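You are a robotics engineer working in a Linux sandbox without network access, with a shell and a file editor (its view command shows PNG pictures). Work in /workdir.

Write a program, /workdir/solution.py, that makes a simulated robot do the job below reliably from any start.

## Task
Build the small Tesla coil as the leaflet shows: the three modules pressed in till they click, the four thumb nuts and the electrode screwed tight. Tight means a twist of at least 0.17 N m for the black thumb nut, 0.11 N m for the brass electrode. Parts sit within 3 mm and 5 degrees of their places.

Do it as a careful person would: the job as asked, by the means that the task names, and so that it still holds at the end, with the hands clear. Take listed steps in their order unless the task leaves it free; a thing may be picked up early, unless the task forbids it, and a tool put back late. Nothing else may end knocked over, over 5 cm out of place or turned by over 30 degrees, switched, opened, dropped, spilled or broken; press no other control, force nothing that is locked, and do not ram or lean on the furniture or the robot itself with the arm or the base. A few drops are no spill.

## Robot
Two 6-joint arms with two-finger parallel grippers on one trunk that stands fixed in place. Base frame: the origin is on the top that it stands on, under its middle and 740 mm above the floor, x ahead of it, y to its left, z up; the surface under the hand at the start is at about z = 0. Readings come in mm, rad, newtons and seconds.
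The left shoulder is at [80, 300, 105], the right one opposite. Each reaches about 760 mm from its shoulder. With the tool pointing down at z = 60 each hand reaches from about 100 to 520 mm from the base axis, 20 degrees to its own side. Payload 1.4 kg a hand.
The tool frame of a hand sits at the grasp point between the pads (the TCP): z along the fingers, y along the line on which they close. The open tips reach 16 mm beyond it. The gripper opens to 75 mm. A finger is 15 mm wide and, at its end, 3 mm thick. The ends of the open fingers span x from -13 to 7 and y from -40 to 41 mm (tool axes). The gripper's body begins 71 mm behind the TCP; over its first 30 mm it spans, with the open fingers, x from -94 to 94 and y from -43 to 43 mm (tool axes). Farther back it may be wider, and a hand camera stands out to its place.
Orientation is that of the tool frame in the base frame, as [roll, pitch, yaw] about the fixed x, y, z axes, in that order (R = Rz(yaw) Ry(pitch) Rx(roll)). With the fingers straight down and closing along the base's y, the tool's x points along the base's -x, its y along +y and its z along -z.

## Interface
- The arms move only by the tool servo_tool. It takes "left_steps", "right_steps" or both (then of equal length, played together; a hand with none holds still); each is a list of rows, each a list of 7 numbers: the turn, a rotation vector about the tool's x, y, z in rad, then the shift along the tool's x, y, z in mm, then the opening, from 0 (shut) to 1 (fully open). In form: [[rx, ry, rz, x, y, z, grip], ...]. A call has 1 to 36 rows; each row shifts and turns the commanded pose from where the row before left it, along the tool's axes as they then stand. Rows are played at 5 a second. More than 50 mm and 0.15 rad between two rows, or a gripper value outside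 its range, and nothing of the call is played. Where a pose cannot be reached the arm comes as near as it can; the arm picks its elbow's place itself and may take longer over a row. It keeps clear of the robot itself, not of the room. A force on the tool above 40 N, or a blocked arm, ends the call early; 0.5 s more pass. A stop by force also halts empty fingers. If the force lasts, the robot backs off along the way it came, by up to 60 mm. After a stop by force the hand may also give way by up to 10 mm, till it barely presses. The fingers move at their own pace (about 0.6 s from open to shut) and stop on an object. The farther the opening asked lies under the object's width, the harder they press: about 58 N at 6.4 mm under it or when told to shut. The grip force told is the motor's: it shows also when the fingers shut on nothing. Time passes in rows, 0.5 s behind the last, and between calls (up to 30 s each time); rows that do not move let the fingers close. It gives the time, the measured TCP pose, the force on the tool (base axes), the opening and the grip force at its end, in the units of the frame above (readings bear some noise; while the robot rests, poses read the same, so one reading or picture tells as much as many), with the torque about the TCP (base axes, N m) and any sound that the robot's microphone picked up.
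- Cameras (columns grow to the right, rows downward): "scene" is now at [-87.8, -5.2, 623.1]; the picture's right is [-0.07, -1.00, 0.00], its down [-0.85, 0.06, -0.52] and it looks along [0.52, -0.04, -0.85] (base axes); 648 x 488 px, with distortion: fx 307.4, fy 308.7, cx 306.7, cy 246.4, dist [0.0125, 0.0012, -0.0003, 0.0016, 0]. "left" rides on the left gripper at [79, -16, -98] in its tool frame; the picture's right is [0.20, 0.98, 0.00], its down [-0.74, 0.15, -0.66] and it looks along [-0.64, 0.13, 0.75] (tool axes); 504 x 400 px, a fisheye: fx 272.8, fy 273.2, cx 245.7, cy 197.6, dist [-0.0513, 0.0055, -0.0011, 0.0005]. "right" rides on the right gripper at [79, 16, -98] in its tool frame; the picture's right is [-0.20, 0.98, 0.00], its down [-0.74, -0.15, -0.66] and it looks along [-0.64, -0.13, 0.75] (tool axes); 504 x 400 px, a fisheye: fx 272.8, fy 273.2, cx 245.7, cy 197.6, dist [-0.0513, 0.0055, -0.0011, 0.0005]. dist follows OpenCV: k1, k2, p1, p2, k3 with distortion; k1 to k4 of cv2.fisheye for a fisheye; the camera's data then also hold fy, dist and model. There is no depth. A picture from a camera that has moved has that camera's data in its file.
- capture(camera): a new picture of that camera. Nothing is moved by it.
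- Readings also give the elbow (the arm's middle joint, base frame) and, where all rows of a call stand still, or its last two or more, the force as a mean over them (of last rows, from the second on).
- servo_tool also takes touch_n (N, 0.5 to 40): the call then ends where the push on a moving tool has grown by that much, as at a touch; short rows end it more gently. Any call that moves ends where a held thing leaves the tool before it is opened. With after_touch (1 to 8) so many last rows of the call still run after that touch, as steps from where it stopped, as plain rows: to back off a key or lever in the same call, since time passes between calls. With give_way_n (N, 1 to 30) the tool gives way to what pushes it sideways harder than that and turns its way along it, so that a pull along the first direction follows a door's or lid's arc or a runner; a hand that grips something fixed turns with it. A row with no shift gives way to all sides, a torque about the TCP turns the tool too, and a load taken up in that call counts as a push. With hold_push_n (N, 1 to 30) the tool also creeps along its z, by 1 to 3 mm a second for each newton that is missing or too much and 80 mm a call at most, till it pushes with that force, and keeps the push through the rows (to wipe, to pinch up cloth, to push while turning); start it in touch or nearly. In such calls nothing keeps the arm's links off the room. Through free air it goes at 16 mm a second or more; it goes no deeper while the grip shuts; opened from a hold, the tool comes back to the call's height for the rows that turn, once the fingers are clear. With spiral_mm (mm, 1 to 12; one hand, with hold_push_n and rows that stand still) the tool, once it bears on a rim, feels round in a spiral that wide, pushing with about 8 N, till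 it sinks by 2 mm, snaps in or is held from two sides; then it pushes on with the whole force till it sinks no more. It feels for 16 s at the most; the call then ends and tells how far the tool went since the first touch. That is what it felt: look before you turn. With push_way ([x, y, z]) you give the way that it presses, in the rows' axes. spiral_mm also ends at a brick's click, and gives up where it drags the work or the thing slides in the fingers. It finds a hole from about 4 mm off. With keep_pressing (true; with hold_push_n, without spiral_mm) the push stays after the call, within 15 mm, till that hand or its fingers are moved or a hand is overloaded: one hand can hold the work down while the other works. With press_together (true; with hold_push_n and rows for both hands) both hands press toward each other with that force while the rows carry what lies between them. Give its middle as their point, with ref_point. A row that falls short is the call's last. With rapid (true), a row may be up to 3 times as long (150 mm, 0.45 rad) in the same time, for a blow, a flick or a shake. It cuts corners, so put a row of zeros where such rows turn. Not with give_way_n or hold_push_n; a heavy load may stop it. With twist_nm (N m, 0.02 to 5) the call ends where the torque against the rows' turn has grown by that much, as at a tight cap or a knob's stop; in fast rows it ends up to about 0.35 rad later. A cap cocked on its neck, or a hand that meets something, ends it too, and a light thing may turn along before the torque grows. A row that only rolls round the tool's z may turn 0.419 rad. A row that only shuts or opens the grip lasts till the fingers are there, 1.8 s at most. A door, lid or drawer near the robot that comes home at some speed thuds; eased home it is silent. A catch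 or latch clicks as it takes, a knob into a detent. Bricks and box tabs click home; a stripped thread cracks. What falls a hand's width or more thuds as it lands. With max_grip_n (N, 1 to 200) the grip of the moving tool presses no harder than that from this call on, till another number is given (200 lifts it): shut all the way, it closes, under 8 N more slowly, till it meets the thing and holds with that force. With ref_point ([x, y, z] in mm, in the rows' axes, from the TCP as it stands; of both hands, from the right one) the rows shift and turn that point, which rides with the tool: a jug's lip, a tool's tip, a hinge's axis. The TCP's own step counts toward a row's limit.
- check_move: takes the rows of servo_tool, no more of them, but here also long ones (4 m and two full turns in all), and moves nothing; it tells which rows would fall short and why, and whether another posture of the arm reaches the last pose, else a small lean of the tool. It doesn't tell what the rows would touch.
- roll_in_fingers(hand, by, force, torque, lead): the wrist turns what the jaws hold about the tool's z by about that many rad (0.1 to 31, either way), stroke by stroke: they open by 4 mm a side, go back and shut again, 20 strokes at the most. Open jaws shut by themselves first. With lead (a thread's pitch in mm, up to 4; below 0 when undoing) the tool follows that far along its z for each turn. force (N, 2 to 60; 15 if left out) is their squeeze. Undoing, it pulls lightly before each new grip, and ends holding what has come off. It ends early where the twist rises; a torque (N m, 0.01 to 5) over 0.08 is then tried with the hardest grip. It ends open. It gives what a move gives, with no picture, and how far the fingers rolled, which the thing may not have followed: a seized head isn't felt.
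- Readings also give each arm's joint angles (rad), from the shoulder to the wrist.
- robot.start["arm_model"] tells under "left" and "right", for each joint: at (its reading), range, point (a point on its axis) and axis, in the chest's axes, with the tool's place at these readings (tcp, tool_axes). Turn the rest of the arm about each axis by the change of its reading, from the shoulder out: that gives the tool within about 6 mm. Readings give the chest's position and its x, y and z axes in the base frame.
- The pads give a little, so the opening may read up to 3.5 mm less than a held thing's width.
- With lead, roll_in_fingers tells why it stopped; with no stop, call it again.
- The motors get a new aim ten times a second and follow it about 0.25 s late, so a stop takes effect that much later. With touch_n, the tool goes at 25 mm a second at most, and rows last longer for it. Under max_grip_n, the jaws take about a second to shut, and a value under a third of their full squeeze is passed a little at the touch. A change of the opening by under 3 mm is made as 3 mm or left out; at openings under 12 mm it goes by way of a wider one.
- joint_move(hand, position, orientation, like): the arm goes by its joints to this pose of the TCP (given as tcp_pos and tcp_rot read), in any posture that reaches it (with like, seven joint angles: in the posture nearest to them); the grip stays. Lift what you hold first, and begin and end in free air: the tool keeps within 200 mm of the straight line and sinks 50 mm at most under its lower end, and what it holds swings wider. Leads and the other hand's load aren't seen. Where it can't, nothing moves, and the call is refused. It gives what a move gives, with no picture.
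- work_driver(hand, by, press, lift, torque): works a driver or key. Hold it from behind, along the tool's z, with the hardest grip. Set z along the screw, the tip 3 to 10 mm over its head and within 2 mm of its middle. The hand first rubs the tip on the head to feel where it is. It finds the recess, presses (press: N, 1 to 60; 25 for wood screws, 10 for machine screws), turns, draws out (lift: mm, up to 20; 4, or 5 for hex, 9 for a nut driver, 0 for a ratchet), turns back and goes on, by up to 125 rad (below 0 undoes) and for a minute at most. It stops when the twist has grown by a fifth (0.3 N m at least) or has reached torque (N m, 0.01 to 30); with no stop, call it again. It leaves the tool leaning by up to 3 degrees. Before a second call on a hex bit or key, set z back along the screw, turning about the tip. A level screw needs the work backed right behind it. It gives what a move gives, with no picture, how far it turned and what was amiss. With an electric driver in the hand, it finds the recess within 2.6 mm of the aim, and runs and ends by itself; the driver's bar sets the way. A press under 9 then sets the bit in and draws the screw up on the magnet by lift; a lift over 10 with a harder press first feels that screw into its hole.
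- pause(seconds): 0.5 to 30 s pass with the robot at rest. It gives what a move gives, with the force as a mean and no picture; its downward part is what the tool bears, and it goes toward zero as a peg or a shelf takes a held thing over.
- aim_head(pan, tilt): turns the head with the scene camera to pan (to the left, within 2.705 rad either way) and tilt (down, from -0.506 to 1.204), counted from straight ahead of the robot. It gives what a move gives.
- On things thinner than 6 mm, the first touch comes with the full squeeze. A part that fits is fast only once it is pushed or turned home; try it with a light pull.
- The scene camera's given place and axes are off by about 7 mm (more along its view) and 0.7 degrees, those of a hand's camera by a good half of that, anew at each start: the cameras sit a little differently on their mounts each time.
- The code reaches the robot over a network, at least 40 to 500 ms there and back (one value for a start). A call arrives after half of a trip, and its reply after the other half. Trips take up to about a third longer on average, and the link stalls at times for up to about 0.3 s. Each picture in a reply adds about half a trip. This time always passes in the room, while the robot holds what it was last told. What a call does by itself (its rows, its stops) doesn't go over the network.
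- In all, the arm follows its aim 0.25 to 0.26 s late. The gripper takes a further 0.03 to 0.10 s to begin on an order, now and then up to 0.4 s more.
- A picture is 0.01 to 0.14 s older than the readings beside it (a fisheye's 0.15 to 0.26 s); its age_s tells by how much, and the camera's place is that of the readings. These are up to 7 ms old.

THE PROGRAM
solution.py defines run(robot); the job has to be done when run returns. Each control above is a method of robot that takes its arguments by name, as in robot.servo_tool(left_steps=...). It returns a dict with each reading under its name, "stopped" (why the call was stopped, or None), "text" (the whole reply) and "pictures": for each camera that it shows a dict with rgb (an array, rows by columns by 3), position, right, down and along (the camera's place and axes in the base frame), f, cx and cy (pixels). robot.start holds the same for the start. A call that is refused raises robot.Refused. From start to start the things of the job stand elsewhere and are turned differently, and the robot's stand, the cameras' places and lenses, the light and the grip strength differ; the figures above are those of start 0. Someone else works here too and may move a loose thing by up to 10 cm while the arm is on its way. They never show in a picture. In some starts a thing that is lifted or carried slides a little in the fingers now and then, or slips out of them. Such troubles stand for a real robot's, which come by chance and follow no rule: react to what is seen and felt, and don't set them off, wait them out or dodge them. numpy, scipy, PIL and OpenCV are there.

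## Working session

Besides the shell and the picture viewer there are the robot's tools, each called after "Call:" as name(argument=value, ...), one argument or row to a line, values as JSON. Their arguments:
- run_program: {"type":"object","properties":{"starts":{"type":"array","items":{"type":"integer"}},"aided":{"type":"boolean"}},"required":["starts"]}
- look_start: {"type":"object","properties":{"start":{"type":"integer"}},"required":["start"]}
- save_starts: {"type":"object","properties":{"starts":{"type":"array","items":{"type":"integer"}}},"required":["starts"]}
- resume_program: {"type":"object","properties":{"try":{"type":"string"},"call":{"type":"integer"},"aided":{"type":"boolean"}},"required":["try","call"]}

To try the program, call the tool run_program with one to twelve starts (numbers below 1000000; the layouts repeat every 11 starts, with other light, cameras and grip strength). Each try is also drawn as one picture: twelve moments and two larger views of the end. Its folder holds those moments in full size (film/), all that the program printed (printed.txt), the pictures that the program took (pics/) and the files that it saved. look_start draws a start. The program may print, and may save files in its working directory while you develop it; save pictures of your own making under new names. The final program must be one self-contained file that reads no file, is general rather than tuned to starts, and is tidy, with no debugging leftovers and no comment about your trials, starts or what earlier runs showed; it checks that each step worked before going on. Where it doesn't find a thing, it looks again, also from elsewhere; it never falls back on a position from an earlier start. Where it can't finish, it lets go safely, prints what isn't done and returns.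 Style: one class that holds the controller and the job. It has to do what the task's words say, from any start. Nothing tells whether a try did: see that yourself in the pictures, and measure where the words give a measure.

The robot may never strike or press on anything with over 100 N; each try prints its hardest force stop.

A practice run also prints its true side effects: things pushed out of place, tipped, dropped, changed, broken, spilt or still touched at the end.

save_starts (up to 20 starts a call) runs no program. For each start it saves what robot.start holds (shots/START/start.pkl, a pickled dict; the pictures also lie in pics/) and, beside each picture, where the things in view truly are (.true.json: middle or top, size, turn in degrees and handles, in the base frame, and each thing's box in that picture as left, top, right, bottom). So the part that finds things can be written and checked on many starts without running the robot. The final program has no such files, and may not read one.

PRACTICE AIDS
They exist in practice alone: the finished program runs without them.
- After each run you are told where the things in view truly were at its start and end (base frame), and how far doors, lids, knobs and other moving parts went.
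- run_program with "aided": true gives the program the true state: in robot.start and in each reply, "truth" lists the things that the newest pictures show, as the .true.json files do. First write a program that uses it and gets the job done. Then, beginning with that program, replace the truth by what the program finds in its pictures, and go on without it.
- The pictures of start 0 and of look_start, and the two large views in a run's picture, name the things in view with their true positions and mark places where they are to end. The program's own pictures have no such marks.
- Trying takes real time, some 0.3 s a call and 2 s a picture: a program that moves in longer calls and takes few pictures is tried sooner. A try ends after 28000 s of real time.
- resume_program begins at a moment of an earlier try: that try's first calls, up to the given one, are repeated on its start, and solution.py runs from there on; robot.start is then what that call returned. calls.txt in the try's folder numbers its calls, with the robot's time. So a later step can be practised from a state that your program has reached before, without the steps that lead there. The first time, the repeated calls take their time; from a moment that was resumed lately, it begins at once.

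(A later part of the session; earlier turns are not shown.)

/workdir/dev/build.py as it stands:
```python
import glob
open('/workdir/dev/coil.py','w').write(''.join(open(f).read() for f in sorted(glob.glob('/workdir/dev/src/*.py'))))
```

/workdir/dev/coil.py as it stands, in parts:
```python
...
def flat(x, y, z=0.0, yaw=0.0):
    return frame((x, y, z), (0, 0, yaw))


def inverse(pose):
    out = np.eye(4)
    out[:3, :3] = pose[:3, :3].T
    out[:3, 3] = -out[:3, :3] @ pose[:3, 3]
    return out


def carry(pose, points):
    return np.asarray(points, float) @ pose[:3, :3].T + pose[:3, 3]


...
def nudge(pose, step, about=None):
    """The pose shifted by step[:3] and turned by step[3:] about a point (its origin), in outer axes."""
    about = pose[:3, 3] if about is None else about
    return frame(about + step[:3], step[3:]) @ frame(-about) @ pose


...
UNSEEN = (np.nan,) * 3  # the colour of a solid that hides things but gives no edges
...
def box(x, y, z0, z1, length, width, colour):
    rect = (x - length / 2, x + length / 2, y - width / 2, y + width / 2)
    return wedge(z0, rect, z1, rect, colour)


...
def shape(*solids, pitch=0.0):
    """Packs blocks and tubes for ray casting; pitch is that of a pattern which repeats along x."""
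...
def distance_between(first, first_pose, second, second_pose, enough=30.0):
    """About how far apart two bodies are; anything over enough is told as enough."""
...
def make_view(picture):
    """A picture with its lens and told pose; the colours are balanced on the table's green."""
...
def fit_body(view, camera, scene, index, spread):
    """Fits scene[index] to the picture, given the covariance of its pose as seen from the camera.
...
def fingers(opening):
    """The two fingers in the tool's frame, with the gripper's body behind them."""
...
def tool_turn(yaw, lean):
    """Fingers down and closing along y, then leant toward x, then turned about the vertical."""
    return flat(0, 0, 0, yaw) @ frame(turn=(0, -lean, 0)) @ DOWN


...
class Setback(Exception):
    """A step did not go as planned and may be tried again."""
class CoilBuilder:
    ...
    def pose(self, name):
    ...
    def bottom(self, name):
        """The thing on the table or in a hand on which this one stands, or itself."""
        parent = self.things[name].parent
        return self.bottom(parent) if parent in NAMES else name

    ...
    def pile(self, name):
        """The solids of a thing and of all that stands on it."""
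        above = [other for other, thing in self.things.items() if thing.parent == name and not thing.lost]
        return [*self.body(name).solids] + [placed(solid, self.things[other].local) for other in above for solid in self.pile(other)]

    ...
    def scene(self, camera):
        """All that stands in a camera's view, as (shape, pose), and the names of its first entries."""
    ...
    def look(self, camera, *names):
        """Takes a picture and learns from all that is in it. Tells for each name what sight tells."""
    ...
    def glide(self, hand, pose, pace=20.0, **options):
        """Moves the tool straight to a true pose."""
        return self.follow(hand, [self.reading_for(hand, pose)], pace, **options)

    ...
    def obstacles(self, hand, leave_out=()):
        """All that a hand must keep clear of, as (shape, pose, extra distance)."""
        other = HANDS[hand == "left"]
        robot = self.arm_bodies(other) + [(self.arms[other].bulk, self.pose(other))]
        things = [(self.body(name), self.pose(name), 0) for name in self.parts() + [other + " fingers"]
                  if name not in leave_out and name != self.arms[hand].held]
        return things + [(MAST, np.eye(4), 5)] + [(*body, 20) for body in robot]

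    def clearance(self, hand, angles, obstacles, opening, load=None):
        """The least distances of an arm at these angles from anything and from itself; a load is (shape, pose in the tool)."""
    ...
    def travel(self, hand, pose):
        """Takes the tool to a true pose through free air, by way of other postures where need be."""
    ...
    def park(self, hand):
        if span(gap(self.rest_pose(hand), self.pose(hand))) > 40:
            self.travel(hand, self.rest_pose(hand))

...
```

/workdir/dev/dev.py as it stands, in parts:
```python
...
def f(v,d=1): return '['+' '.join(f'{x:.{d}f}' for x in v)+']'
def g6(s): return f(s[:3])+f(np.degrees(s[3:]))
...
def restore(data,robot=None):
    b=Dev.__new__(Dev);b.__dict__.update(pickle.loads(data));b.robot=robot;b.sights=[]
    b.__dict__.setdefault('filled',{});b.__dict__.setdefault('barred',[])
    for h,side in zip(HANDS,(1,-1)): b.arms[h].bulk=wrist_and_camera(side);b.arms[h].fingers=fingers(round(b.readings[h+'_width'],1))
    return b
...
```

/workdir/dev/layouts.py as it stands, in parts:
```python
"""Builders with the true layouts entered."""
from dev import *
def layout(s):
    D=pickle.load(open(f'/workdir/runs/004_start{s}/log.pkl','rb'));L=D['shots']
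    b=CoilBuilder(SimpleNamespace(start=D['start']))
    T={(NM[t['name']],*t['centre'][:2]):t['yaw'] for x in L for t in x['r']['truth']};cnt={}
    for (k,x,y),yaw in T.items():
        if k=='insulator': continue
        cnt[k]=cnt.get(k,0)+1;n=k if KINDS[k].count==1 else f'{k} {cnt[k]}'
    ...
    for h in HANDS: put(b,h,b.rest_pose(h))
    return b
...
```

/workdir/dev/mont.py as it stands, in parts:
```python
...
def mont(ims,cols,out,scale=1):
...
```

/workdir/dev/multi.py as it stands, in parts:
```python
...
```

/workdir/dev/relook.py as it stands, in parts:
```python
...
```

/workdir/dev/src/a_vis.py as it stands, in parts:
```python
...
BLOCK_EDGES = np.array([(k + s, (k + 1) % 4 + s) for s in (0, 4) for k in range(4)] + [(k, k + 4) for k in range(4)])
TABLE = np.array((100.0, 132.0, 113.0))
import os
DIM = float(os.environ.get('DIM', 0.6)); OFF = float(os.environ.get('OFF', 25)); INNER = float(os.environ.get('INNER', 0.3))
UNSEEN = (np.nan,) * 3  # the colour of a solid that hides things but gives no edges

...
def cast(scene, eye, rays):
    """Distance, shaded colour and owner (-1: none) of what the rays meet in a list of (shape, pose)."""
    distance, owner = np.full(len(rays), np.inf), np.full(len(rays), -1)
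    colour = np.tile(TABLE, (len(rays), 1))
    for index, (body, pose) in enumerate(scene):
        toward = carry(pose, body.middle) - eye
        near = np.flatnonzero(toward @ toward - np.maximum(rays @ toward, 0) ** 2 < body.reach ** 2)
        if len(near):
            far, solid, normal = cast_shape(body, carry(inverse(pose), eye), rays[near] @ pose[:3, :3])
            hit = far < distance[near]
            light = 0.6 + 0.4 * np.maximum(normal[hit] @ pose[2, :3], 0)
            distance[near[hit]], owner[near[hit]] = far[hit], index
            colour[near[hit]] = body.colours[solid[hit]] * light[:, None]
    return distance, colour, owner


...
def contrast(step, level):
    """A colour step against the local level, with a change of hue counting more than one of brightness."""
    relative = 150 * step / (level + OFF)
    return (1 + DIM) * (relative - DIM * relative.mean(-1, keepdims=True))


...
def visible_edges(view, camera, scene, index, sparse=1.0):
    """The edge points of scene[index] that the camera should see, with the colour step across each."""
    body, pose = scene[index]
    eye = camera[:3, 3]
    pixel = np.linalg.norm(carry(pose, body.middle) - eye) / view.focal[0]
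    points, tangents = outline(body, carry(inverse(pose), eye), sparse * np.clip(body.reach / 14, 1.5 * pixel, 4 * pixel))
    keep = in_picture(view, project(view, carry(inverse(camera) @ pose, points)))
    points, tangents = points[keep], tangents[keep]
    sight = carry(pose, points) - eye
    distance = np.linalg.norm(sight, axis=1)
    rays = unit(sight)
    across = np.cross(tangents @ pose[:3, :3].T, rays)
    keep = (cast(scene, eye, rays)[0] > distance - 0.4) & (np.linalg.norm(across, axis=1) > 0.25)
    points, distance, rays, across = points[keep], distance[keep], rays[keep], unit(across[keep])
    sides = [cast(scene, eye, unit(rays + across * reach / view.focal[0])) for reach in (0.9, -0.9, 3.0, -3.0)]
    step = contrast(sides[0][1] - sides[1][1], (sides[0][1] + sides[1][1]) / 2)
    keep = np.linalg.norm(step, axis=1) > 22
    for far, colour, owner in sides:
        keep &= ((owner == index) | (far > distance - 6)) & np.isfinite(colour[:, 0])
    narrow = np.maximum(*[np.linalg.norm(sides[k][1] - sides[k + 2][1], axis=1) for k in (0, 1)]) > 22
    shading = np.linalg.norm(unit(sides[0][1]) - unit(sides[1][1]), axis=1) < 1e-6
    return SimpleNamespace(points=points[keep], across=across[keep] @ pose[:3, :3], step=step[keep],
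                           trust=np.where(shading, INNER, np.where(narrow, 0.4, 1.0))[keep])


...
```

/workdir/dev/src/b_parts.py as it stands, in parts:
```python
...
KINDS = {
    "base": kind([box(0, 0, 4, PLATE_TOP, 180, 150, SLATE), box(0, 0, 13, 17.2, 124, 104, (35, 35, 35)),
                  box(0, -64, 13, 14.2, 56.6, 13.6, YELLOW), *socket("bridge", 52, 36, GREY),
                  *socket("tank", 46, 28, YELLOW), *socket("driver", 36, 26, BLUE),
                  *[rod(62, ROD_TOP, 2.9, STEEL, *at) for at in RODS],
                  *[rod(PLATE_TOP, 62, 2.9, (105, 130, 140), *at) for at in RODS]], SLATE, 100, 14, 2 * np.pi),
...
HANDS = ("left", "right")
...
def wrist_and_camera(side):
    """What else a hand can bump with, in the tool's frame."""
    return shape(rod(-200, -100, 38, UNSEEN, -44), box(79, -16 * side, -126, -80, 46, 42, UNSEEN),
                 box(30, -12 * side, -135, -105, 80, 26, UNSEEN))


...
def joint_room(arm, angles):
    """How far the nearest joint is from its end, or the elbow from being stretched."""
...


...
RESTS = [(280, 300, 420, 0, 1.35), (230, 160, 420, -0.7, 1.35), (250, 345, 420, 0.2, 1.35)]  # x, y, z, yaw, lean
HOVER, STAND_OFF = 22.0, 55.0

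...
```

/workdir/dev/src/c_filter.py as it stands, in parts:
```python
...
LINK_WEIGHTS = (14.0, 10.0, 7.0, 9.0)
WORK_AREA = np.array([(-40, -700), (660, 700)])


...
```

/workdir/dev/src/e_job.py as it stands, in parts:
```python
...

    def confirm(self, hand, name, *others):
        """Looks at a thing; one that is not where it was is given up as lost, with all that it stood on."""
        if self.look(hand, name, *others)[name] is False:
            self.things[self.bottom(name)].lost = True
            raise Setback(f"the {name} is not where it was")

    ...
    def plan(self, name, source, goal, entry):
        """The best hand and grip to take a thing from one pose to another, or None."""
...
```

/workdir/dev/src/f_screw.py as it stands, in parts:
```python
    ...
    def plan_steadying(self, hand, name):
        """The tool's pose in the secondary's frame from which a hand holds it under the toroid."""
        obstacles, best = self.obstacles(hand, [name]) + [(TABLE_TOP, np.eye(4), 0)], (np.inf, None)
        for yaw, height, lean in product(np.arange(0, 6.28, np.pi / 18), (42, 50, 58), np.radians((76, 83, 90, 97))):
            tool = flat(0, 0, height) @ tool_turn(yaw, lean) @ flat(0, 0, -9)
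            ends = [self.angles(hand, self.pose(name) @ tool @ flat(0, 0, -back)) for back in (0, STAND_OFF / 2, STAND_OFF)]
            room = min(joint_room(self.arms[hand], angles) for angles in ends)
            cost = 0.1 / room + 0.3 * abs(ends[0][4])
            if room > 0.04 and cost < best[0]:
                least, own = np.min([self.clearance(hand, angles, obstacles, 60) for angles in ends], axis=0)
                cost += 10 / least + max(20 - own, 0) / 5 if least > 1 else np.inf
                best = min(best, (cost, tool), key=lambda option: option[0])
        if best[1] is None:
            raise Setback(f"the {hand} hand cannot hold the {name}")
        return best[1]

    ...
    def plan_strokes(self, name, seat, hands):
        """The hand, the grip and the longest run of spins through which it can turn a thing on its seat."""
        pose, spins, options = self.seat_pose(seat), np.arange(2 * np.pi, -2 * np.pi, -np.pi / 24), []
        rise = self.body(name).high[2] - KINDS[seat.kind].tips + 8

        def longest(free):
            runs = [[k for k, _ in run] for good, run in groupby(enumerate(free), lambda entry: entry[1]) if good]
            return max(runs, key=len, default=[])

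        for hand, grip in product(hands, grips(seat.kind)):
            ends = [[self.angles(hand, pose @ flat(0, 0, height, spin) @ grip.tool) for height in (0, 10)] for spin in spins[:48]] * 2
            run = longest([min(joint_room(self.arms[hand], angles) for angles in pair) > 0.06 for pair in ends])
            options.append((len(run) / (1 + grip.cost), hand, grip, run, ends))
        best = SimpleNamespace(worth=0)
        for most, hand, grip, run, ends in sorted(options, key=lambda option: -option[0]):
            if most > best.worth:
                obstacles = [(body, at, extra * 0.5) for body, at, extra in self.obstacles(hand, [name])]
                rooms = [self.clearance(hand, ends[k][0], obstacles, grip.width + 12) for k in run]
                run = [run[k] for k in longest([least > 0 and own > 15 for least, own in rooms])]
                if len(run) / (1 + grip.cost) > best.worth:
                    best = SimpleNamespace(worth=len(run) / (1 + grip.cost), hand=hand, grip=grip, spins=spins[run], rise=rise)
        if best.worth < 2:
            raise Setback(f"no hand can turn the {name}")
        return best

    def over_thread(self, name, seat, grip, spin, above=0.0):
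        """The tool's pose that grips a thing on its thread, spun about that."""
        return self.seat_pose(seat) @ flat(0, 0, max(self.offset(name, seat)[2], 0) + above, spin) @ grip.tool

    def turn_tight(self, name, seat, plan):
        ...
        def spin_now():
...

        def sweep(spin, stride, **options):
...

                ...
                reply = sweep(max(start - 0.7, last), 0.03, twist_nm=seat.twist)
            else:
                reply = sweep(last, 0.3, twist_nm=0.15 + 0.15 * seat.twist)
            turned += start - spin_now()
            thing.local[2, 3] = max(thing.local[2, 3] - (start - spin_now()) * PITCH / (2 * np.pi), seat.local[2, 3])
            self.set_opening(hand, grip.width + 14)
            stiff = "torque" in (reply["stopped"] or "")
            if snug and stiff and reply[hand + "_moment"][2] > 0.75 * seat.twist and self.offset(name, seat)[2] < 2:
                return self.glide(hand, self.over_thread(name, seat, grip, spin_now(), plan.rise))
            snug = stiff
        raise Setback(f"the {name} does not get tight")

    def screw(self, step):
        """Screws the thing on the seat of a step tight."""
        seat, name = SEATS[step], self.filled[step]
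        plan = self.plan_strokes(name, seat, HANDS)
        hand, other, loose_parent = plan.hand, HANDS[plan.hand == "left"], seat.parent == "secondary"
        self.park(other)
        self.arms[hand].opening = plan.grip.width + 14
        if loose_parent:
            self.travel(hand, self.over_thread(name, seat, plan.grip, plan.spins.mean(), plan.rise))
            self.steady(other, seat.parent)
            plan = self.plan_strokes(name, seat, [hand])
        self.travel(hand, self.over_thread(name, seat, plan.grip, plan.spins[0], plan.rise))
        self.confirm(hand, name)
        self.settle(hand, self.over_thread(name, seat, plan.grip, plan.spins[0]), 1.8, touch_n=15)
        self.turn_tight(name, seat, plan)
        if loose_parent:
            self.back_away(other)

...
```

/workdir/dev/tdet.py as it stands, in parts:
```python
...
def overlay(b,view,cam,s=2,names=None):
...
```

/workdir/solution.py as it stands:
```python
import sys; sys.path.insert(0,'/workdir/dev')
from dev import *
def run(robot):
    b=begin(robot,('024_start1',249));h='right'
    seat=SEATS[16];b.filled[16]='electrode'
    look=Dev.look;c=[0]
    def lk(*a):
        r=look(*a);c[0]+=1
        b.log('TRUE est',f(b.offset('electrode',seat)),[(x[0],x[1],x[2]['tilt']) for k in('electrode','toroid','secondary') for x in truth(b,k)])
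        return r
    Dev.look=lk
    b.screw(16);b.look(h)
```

View /workdir/runs/026_start1/film.png

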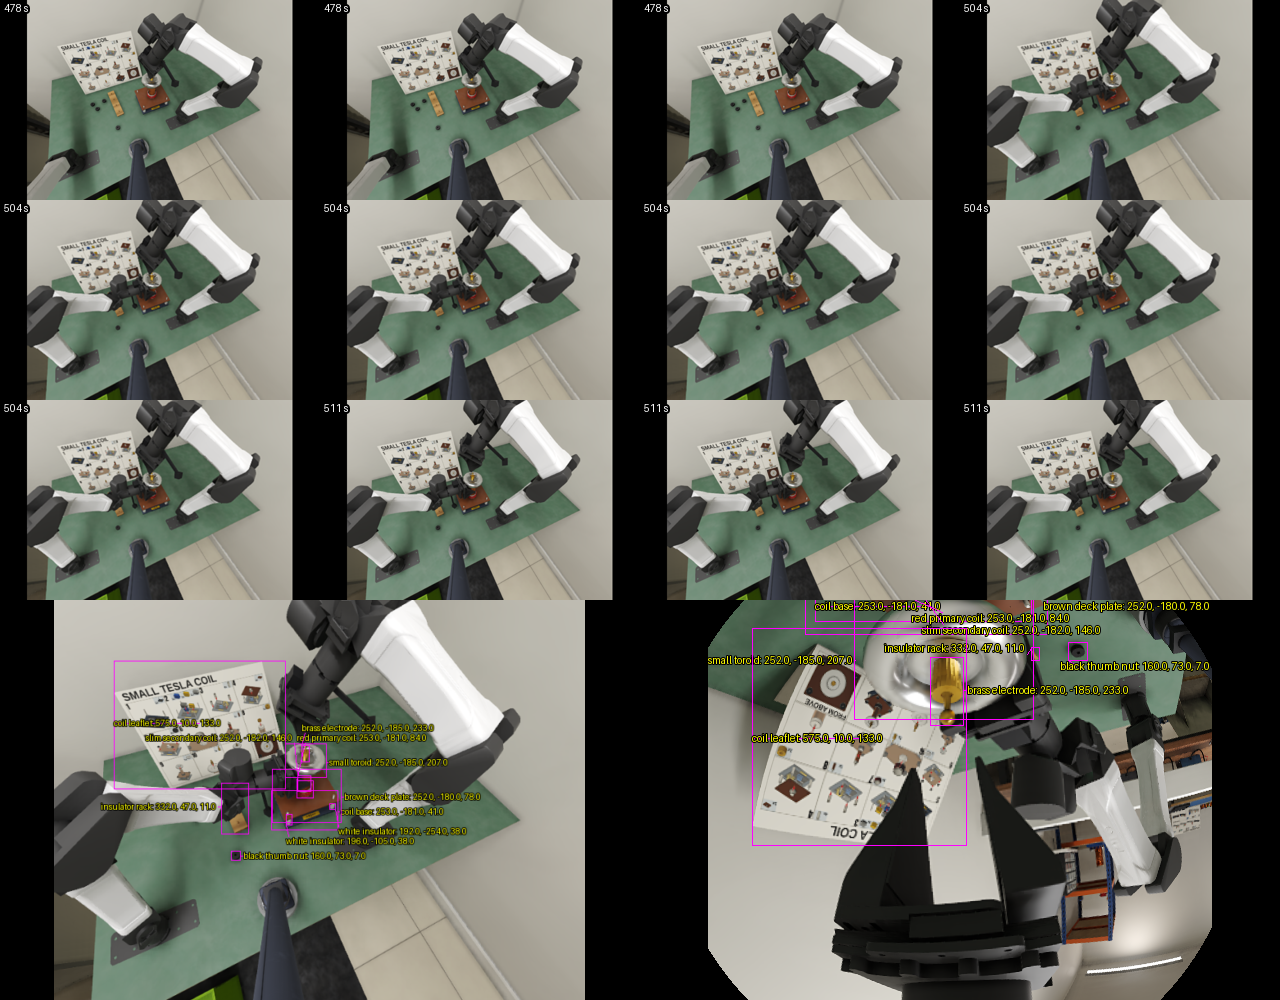

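```bash
cd /workdir; python3 dev/multi.py 3 1.3 None 026:252 026:254 026:256
```

```text
(no output)
```

View /workdir/v/a.png

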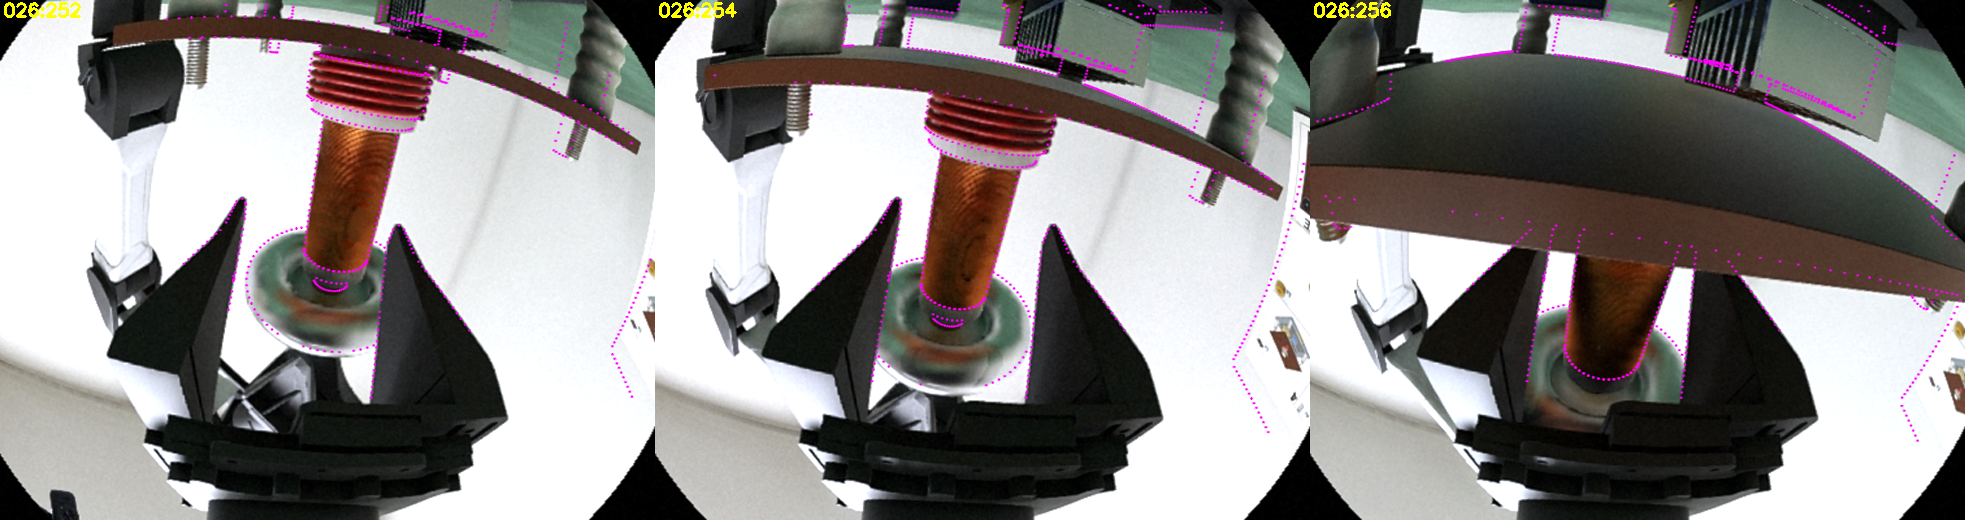

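```bash
cd /workdir; python3 - <<'E'
p='dev/src/a_vis.py';s=open(p).read()
s=s.replace('''TABLE = np.array((100.0, 132.0, 113.0))
import os
DIM = float(os.environ.get('DIM', 0.6)); OFF = float(os.environ.get('OFF', 25)); INNER = float(os.environ.get('INNER', 0.3))
''','''TABLE, WALL = np.array((100.0, 132.0, 113.0)), np.array((225.0, 222.0, 220.0))
WORK_AREA = np.array([(-40, -700), (680, 700)])
''')
s=s.replace('''    colour = np.tile(TABLE, (len(rays), 1))
''','''    ground = eye[:2] + rays[:, :2] * eye[2] / np.maximum(-rays[:, 2:], 1e-3)
    colour = np.where(((ground > WORK_AREA[0] - 60) & (ground < WORK_AREA[1] + 60)).all(1, keepdims=True), TABLE, WALL)
''')
s=s.replace("(level + OFF)","(level + 25)").replace("(1 + DIM) * (relative - DIM * relative","1.6 * (relative - 0.6 * relative").replace("shading, INNER,","shading, 0.3,")
open(p,'w').write(s)
p='dev/src/c_filter.py';s=open(p).read()
s=s.replace("WORK_AREA = np.array([(-40, -700), (660, 700)])\n","")
open(p,'w').write(s)
E
python3 dev/build.py; python3 dev/multi.py 3 1.3 None 026:252:r 026:254:r 025:254:r 025:259:r 023:237:r 020:203:r 2>&1 | tail -8; ls runs/023_start1/looks
```

```text
026:252:r lef m0.88 n132 s1.0 [-0.4 -0.9 0.8][0.0 -0.0 -0.3] | sec m0.57 n139 s1.8 [13.2 3.4 -12.5][1.8 3.6 4.1] | dec m0.65 n105 s2.1 [0.0 0.1 1.2][0.9 0.1 0.0] | bas m0.45 n47 s2.6 [0.2 -2.2 0.7] | tor!NO m0.23 n40 s0.1 [0.0 -0.0 -0.0] | ins2!NO m0.04 n22 s0
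026:254:r lef m0.90 n135 s0.4 [0.1 0.0 -0.0][0.0 -0.0 -0.0] | sec m0.77 n114 s1.9 [0.9 0.8 0.4][-0.0 0.1 -1.1] | dec m0.68 n180 s3.3 [-0.2 -1.3 1.1][-0.4 0.2 -1.8] | bas!NO m0.25 n68 s0.3 [0.0 0.1 -0.0] | ins2!NO m0.05 n41 s0.0 [0.0 0.0 -0.0] | tor!NO m0.18 n3
025:254:r rig m0.62 n141 s0.4 [-0.0 -0.0 -0.0][-0.0 0.0 -0.0] | ele m0.36 n109 s0.8 [-0.2 0.2 0.4][0.0 -0.0 -0.0] | tor m0.37 n116 s1.5 [0.0 0.6 -0.1][-0.1 0.1 0.0] | dec m0.75 n85 s1.3 [0.5 -0.1 0.0] | bas m0.70 n15 s0.2 [0.1 -0.0 -0.0] | sec m0.35 n39 s0.7 [
025:259:r rig m0.67 n138 s0.3 [-0.0 -0.0 -0.0][-0.0 -0.0 -0.0] | ele m0.36 n107 s1.7 [-0.6 0.6 0.8][0.0 -0.0 -0.0] | tor m0.31 n117 s1.5 [0.4 0.7 -0.2][-0.1 -0.0 -0.0] | dec m0.76 n87 s1.7 [0.4 -0.6 -0.1] | bas m0.68 n15 s0.1 [0.0 -0.0 -0.0] | sec m0.35 n42 s0
023:237:r sec m0.28 n37 s1.1 [0.9 -1.1 0.2][-0.0 -0.0 -0.0] | ele m0.53 n89 s0.9 [0.5 0.1 -0.8][-0.3 0.1 -0.0] | tor m0.37 n122 s0.6 [-0.4 -0.2 0.0][0.0 -0.0 -0.0] | dec m0.75 n57 s0.4 [-0.1 -0.1 0.0] | bas m0.65 n14 s0.5 [-0.0 -0.1 0.0] | pri m0.61 n25 s0.2 [
020:203:r sec m0.45 n148 s0.3 [0.1 -0.1 -0.0][0.0 0.0 0.0] | col m0.60 n113 s0.3 [0.1 -0.0 -0.0][0.1 -0.1 -0.0] | dec m0.78 n105 s0.7 [0.1 0.2 0.1][0.0 0.0 -0.1] | bas m0.72 n28 s0.6 [-0.0 -0.2 0.0] | pri m0.59 n70 s0.2 [-0.0 0.0 0.1] | rac m0.68 n93 s0.2 [0.1
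0211.pkl
0213.pkl
0215.pkl
0219.pkl
0221.pkl
0223.pkl
0227.pkl
0229.pkl
0231.pkl
0233.pkl
0237.pkl
0239.pkl
0241.pkl
0242.pkl
0244.pkl
0246.pkl
0248.pkl
```

View /workdir/v/a.png

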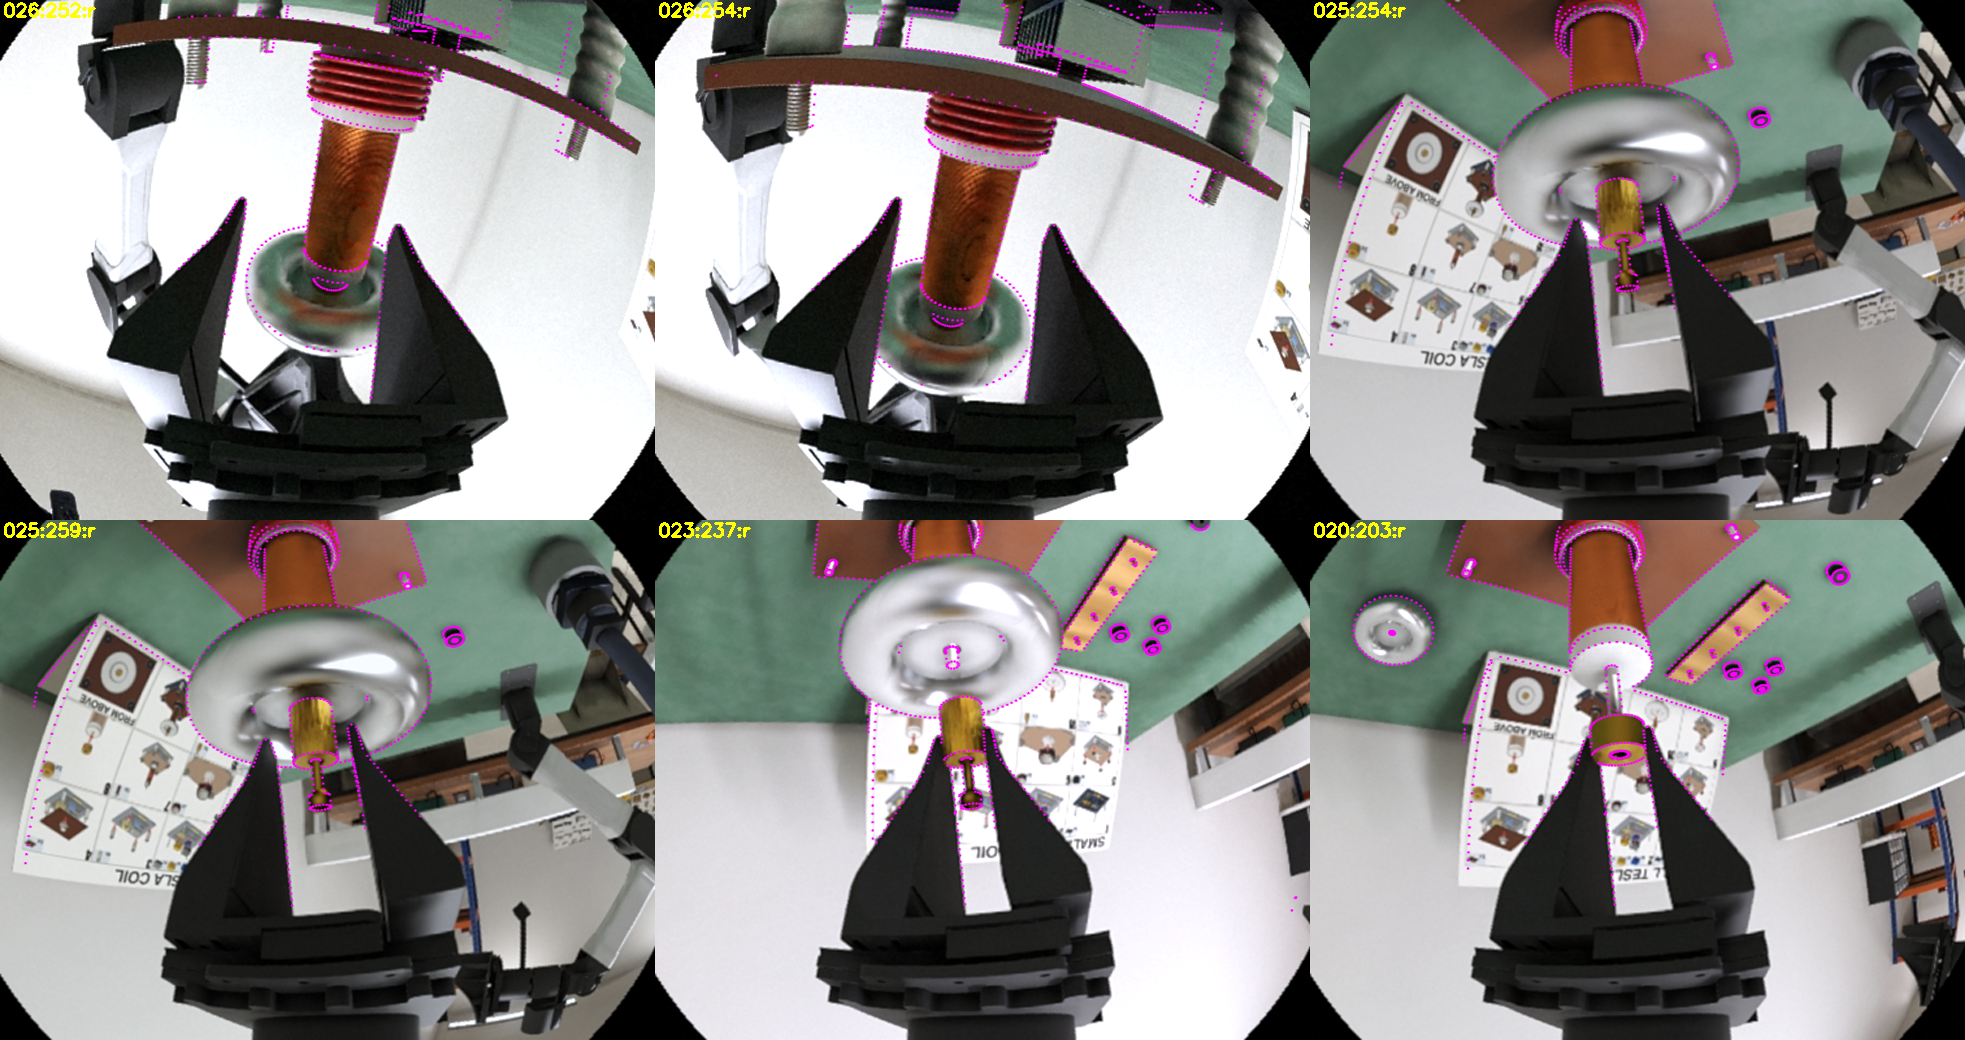

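```bash
cd /workdir; cat > dev/tj.py <<'E'
from relook import *
ims=[]
for n in (252,254,256):
    D=pickle.load(open(f'runs/026_start1/looks/{n:04d}.pkl','rb'));b=restore(D['after']);v=make_view(D['pic'])
    sc,nn=b.scene('left');keep=[x for x,m in zip(sc,nn+['']*20) if m not in NAMES or b.bottom(m)!='base']
    body=shape(*b.pile('base'));t0=time.time()
    t=fit_body(v,b.pose('left camera'),keep+[(body,b.pose('base'))],len(keep),np.diag(np.square([3,3,3,.02,.02,.02])))
    print(n,g6(t.step),f'{t.match:.2f}',t.count,time.time()-t0)
    b.things['base'].local=nudge(b.things['base'].local,t.step)
    rel=inverse(b.pose('secondary'))@b.pose('left');print(f(rel[:3,3]),f(rel[:3,2],2),f(rel[:3,1],2),[(m,round(distance_between(b.body(m),b.pose(m),bb,b.pose('left')),1)) for m in('toroid','primary','deck') for bb in(fingers(37),b.arms['left'].bulk)])
    ims.append(overlay(b,v,'left',1.3))
mont(ims,3,'v/a.png')
E
python3 dev/tj.py
```

```text
252 [0.8 0.4 0.2][-0.0 -0.1 -0.2] 0.38 564.8 0.45517539978027344
[20.7 62.3 66.6] [-0.55 -0.83 -0.08] [0.83 -0.56 0.06] [('toroid', np.float64(21.3)), ('toroid', 30.0), ('primary', np.float64(28.3)), ('primary', 30.0), ('deck', 30.0), ('deck', 30.0)]
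254 [0.2 0.8 0.1][-0.1 0.0 -0.2] 0.42 713.9000000000001 0.5298440456390381
[21.8 43.7 53.8] [-0.46 -0.88 -0.13] [0.89 -0.46 0.01] [('toroid', np.float64(20.8)), ('toroid', 30.0), ('primary', np.float64(14.7)), ('primary', 30.0), ('deck', np.float64(22.4)), ('deck', 30.0)]
256 [-1.0 4.0 -0.6][-0.0 0.2 -1.1] 0.38 609.7 0.5197546482086182
[1.8 1.9 49.5] [-0.47 -0.87 -0.13] [0.88 -0.47 0.00] [('toroid', np.float64(2.1)), ('toroid', 30.0), ('primary', np.float64(11.1)), ('primary', 30.0), ('deck', np.float64(20.3)), ('deck', np.float64(-1.2))]
```

View /workdir/v/a.png

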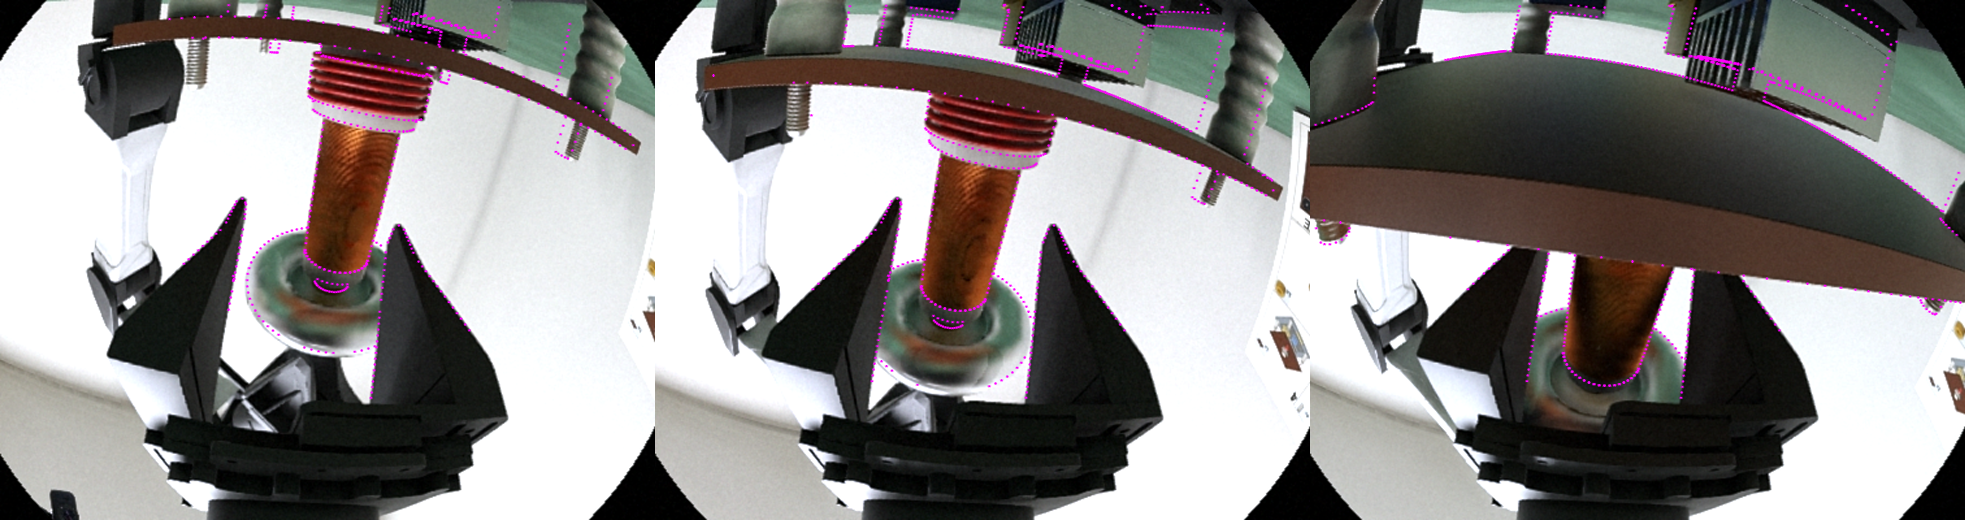

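```bash
cd /workdir; python3 - <<'E'
import sys;sys.path.insert(0,'/workdir/dev')
from layouts import *
b=layout(1);cnt={}
for seat in SEATS:
    cnt[seat.kind]=cnt.get(seat.kind,0)+1;n=seat.kind if KINDS[seat.kind].count==1 else f'{seat.kind} {cnt[seat.kind]}'
    b.add(n,seat.kind,seat.parent,seat.local,np.zeros(6))
# exact toroid distance by dense sampling
def tor(tool,op):
    P=np.vstack([c[0]+ (c[1]-c[0])*t for cs in fingers(op).corners for c in cs[BLOCK_EDGES] for t in np.linspace(0,1,30)]).reshape(-1,3)
    Q=carry(inverse(b.pose('toroid'))@tool,P);return (np.hypot(np.hypot(Q[:,0],Q[:,1])-38,Q[:,2]-14)-14).min()
for lean in (76,83,90,97):
    for h in (36,40,44,50):
        tool=b.pose('secondary')@flat(0,0,h)@tool_turn(0,np.radians(lean))@flat(0,0,-10)
        d=lambda m,bb:distance_between(b.body(m),b.pose(m),bb,tool,60)
        print(lean,h,f([tor(tool,37),d('toroid',fingers(37)),d('primary',fingers(37)),d('deck',b.arms['left'].bulk),d('base',b.arms['left'].bulk),distance_between(TABLE_TOP,np.eye(4),b.arms['left'].bulk,tool,60)]))
E
python3 - <<'E'
import cv2
im=cv2.imread('/workdir/runs/019_start1/film/02_409s.png');print(im.shape);cv2.imwrite('/workdir/v/a.png',cv2.resize(im[20:220,330:560],None,fx=3,fy=3,interpolation=cv2.INTER_CUBIC))
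E
```

```text
76 36 [5.3 1.0 1.0 10.9 22.0 31.8]
76 40 [3.1 0.9 4.2 12.5 22.0 35.8]
76 44 [1.6 0.6 7.5 12.5 24.1 39.8]
76 50 [-0.6 -3.6 12.6 14.1 25.5 45.8]
83 36 [17.5 9.8 1.7 5.8 11.3 18.7]
83 40 [15.3 9.6 5.1 6.2 11.8 22.7]
83 44 [13.4 6.4 8.6 6.2 12.7 26.7]
83 50 [8.9 4.4 14.1 7.0 17.2 32.7]
90 36 [29.7 17.6 2.3 9.0 0.0 7.0]
90 40 [26.4 17.2 6.3 5.0 0.0 11.0]
90 44 [23.0 13.2 10.3 1.0 1.0 15.0]
90 50 [18.1 11.1 16.3 0.0 7.0 21.0]
97 36 [39.1 25.9 0.4 18.3 -10.9 -8.8]
97 40 [35.5 24.8 3.9 15.6 -11.4 -4.8]
97 44 [31.9 21.0 7.5 11.6 -10.7 -0.8]
97 50 [26.7 18.1 13.1 5.6 -4.8 5.2]
(400, 640, 3)
```

View /workdir/v/a.png

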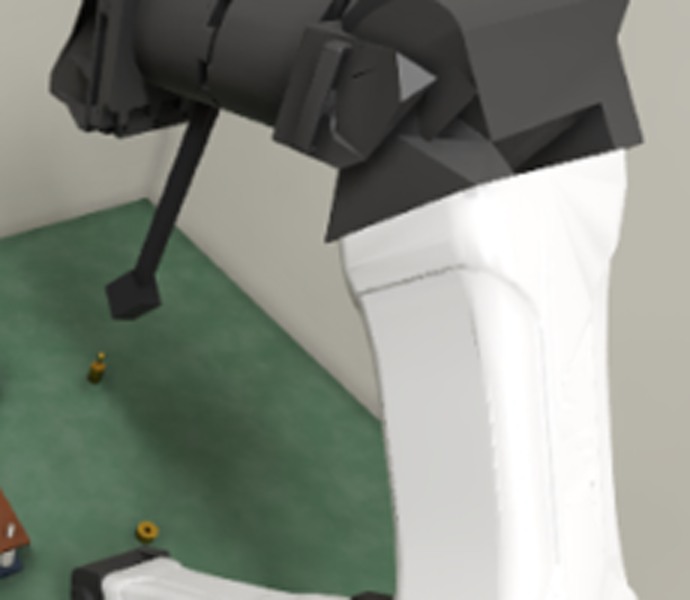

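```bash
cd /workdir; python3 - <<'E'
p='dev/src/b_parts.py';s=open(p).read()
s=s.replace("box(79, -16 * side, -126, -80, 46, 42, UNSEEN)","box(85, -17 * side, -125, -86, 40, 36, UNSEEN)")
s=s.replace("HOVER, STAND_OFF","OUTLOOKS = [(-0.9, 0), (0, 0), (0.9, 0), (-1.3, -1.2), (0.3, -1.4), (-0.3, 1.4), (1.2, 1.2)]  # an arm's swing and its hand's roll\nHOVER, STAND_OFF")
open(p,'w').write(s)
p='dev/src/e_job.py';s=open(p).read()
s=s.replace('''    def confirm(self''','''    def look_out(self, hand, swing, roll):
        """Looks over the table with a hand's camera, from as low as is safe. Tells whether the hand got there."""
        arm, side = self.arms[hand], 1 if hand == "left" else -1
        for (height, lean), out in product(((150, 0), (195, 0.2), (240, 0.4)), (240, 200, 280)):
            pose = flat(*arm.foot[:2], height, side * swing) @ flat(out, 0) @ tool_turn(0, lean) @ flat(0, 0, 0, -side * roll)
            angles = self.angles(hand, pose)
            if joint_room(arm, angles) > 0.04 and self.clearance(hand, angles, self.obstacles(hand), arm.opening)[0] > 35:
                self.park(HANDS[hand == "left"])
                self.travel(hand, pose)
                self.look(hand)
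                return True
        return False

    def calibrate(self):
        """Lets each hand look at the kit, which tells how far off its readings are."""
        for hand in HANDS:
            list(islice((outlook for outlook in OUTLOOKS if self.look_out(hand, *outlook)), 2))

    def confirm(self''')
open(p,'w').write(s)
p='dev/src/f_screw.py';s=open(p).read()
s=s.replace("(42, 50, 58), np.radians((76, 83, 90, 97))","(42, 48), np.radians((84, 89))").replace("flat(0, 0, -9)","flat(0, 0, -10)")
s=s.replace('''        rise = self.body(name).high[2] - KINDS[seat.kind].tips + 8
''','')
s=s.replace(", spins=spins[run], rise=rise)",", spins=spins[run])")
s=s.replace('''            raise Setback(f"no hand can turn the {name}")
''','''            raise Setback(f"no hand can turn the {name}")
        best.back = flat(0, 0, KINDS[seat.kind].tips - self.body(name).high[2] - 18)
        best.entry = max(best.spins, key=lambda spin: min(0.3, joint_room(
            self.arms[best.hand], self.angles(best.hand, self.over_thread(name, seat, best.grip, spin) @ best.back))))
''')
s=s.replace('''    def over_thread(self, name, seat, grip, spin, above=0.0):''','''    def over_thread(self, name, seat, grip, spin):''').replace("[2], 0) + above, spin)","[2], 0), spin)")
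s=s.replace('''                return self.glide(hand, self.over_thread(name, seat, grip, spin_now(), plan.rise))
''','''                if joint_room(self.arms[hand], self.angles(hand, self.pose(hand) @ plan.back)) < 0.03:
                    sweep(plan.entry, 0.4)
                return self.glide(hand, self.pose(hand) @ plan.back)
''')
s=s.replace("plan.grip, plan.spins.mean(), plan.rise))","plan.grip, plan.entry) @ plan.back)").replace("plan.grip, plan.spins[0], plan.rise))","plan.grip, plan.entry) @ plan.back)").replace("plan.grip, plan.spins[0]), 1.8","plan.grip, plan.entry), 1.8")
open(p,'w').write(s)
E
python3 dev/build.py; sed -i 's/    b.screw(16);b.look(h)/    b.look_out("left",-0.9,0);b.look_out("left",0,0);b.screw(16);b.look(h)/' solution.py
```

```text
(no output)
```

Call:
resume_program(
  try="024_start1",
  call=249,
  aided=true,
)

```text
start 1: the program did not end by itself; ended at 6961 s after 6145 calls; force stops 0; side effects: coil secondary is still touched; picture: runs/027_start1/film.png
truly, at the start (base frame, mm): coil base middle [253.0, -181.0, 41.0], turned -91.0 degrees; white insulator middle [257.0, 40.0, 34.0], turned -85.0 degrees; white insulator middle [307.0, 44.0, 34.0], turned -85.0 degrees; white insulator middle [357.0, 49.0, 34.0], turned -85.0 degrees; white insulator middle [407.0, 54.0, 34.0], turned -85.0 degrees; brown deck plate middle [260.0, -390.0, 16.0], turned -90.0 degrees; red primary coil middle [304.0, -563.0, 17.0], turned -62.0 degrees; slim secondary coil middle [420.0, -213.0, 72.0], turned -111.0 degrees; brass collar middle [139.0, -490.0, 6.0], turned -106.0 degrees; small toroid middle [465.0, -326.0, 14.0], turned -53.0 degrees; finned bridge module middle [101.0, -78.0, 17.0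], turned -71.0 degrees; yellow tank capacitor middle [260.0, -41.0, 17.0], turned -108.0 degrees; blue driver module middle [312.0, -24.0, 13.0], turned -78.0 degrees; black thumb nut middle [376.0, 184.0, 7.0], turned 172.0 degrees; black thumb nut middle [374.0, 111.0, 7.0], turned -162.0 degrees; black thumb nut middle [331.0, 161.0, 7.0], turned -175.0 degrees
truly, at the end (base frame, mm): coil base middle [253.0, -180.0, 41.0], turned -91.0 degrees; white insulator middle [314.0, -108.0, 38.0], turned -79.0 degrees; white insulator middle [191.0, -253.0, 38.0], turned -120.0 degrees; white insulator middle [196.0, -105.0, 38.0], turned -73.0 degrees; brown deck plate middle [252.0, -179.0, 78.0], turned -91.0 degrees; red primary coil middle [252.0, -180.0, 84.0], turned 13.0 degrees; slim secondary coil middle [249.0, -180.0, 146.0], turned -106.0 degrees; small toroid middle [246.0, -182.0, 207.0], turned -56.0 degrees; finned bridge module middle [270.0, -147.0, 43.0], turned -91.0 degrees; yellow tank capacitor middle [268.0, -215.0, 35.0], turned -91.0 degrees; blue driver module middle [219.0, -180.0, 31.0], turned -91.0 degrees; black thumb nut middle [160.0, 73.0, 7.0], turned -147.0 degrees; brass electrode middle [246.0, -182.0, 230.0], turned 126.0 degrees; insulator rack middle [332.0, 47.0, 11.0], turned -85.0 degrees; coil leaflet middle [575.0, 10.0, 133.0], turned -90.0 degrees
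```

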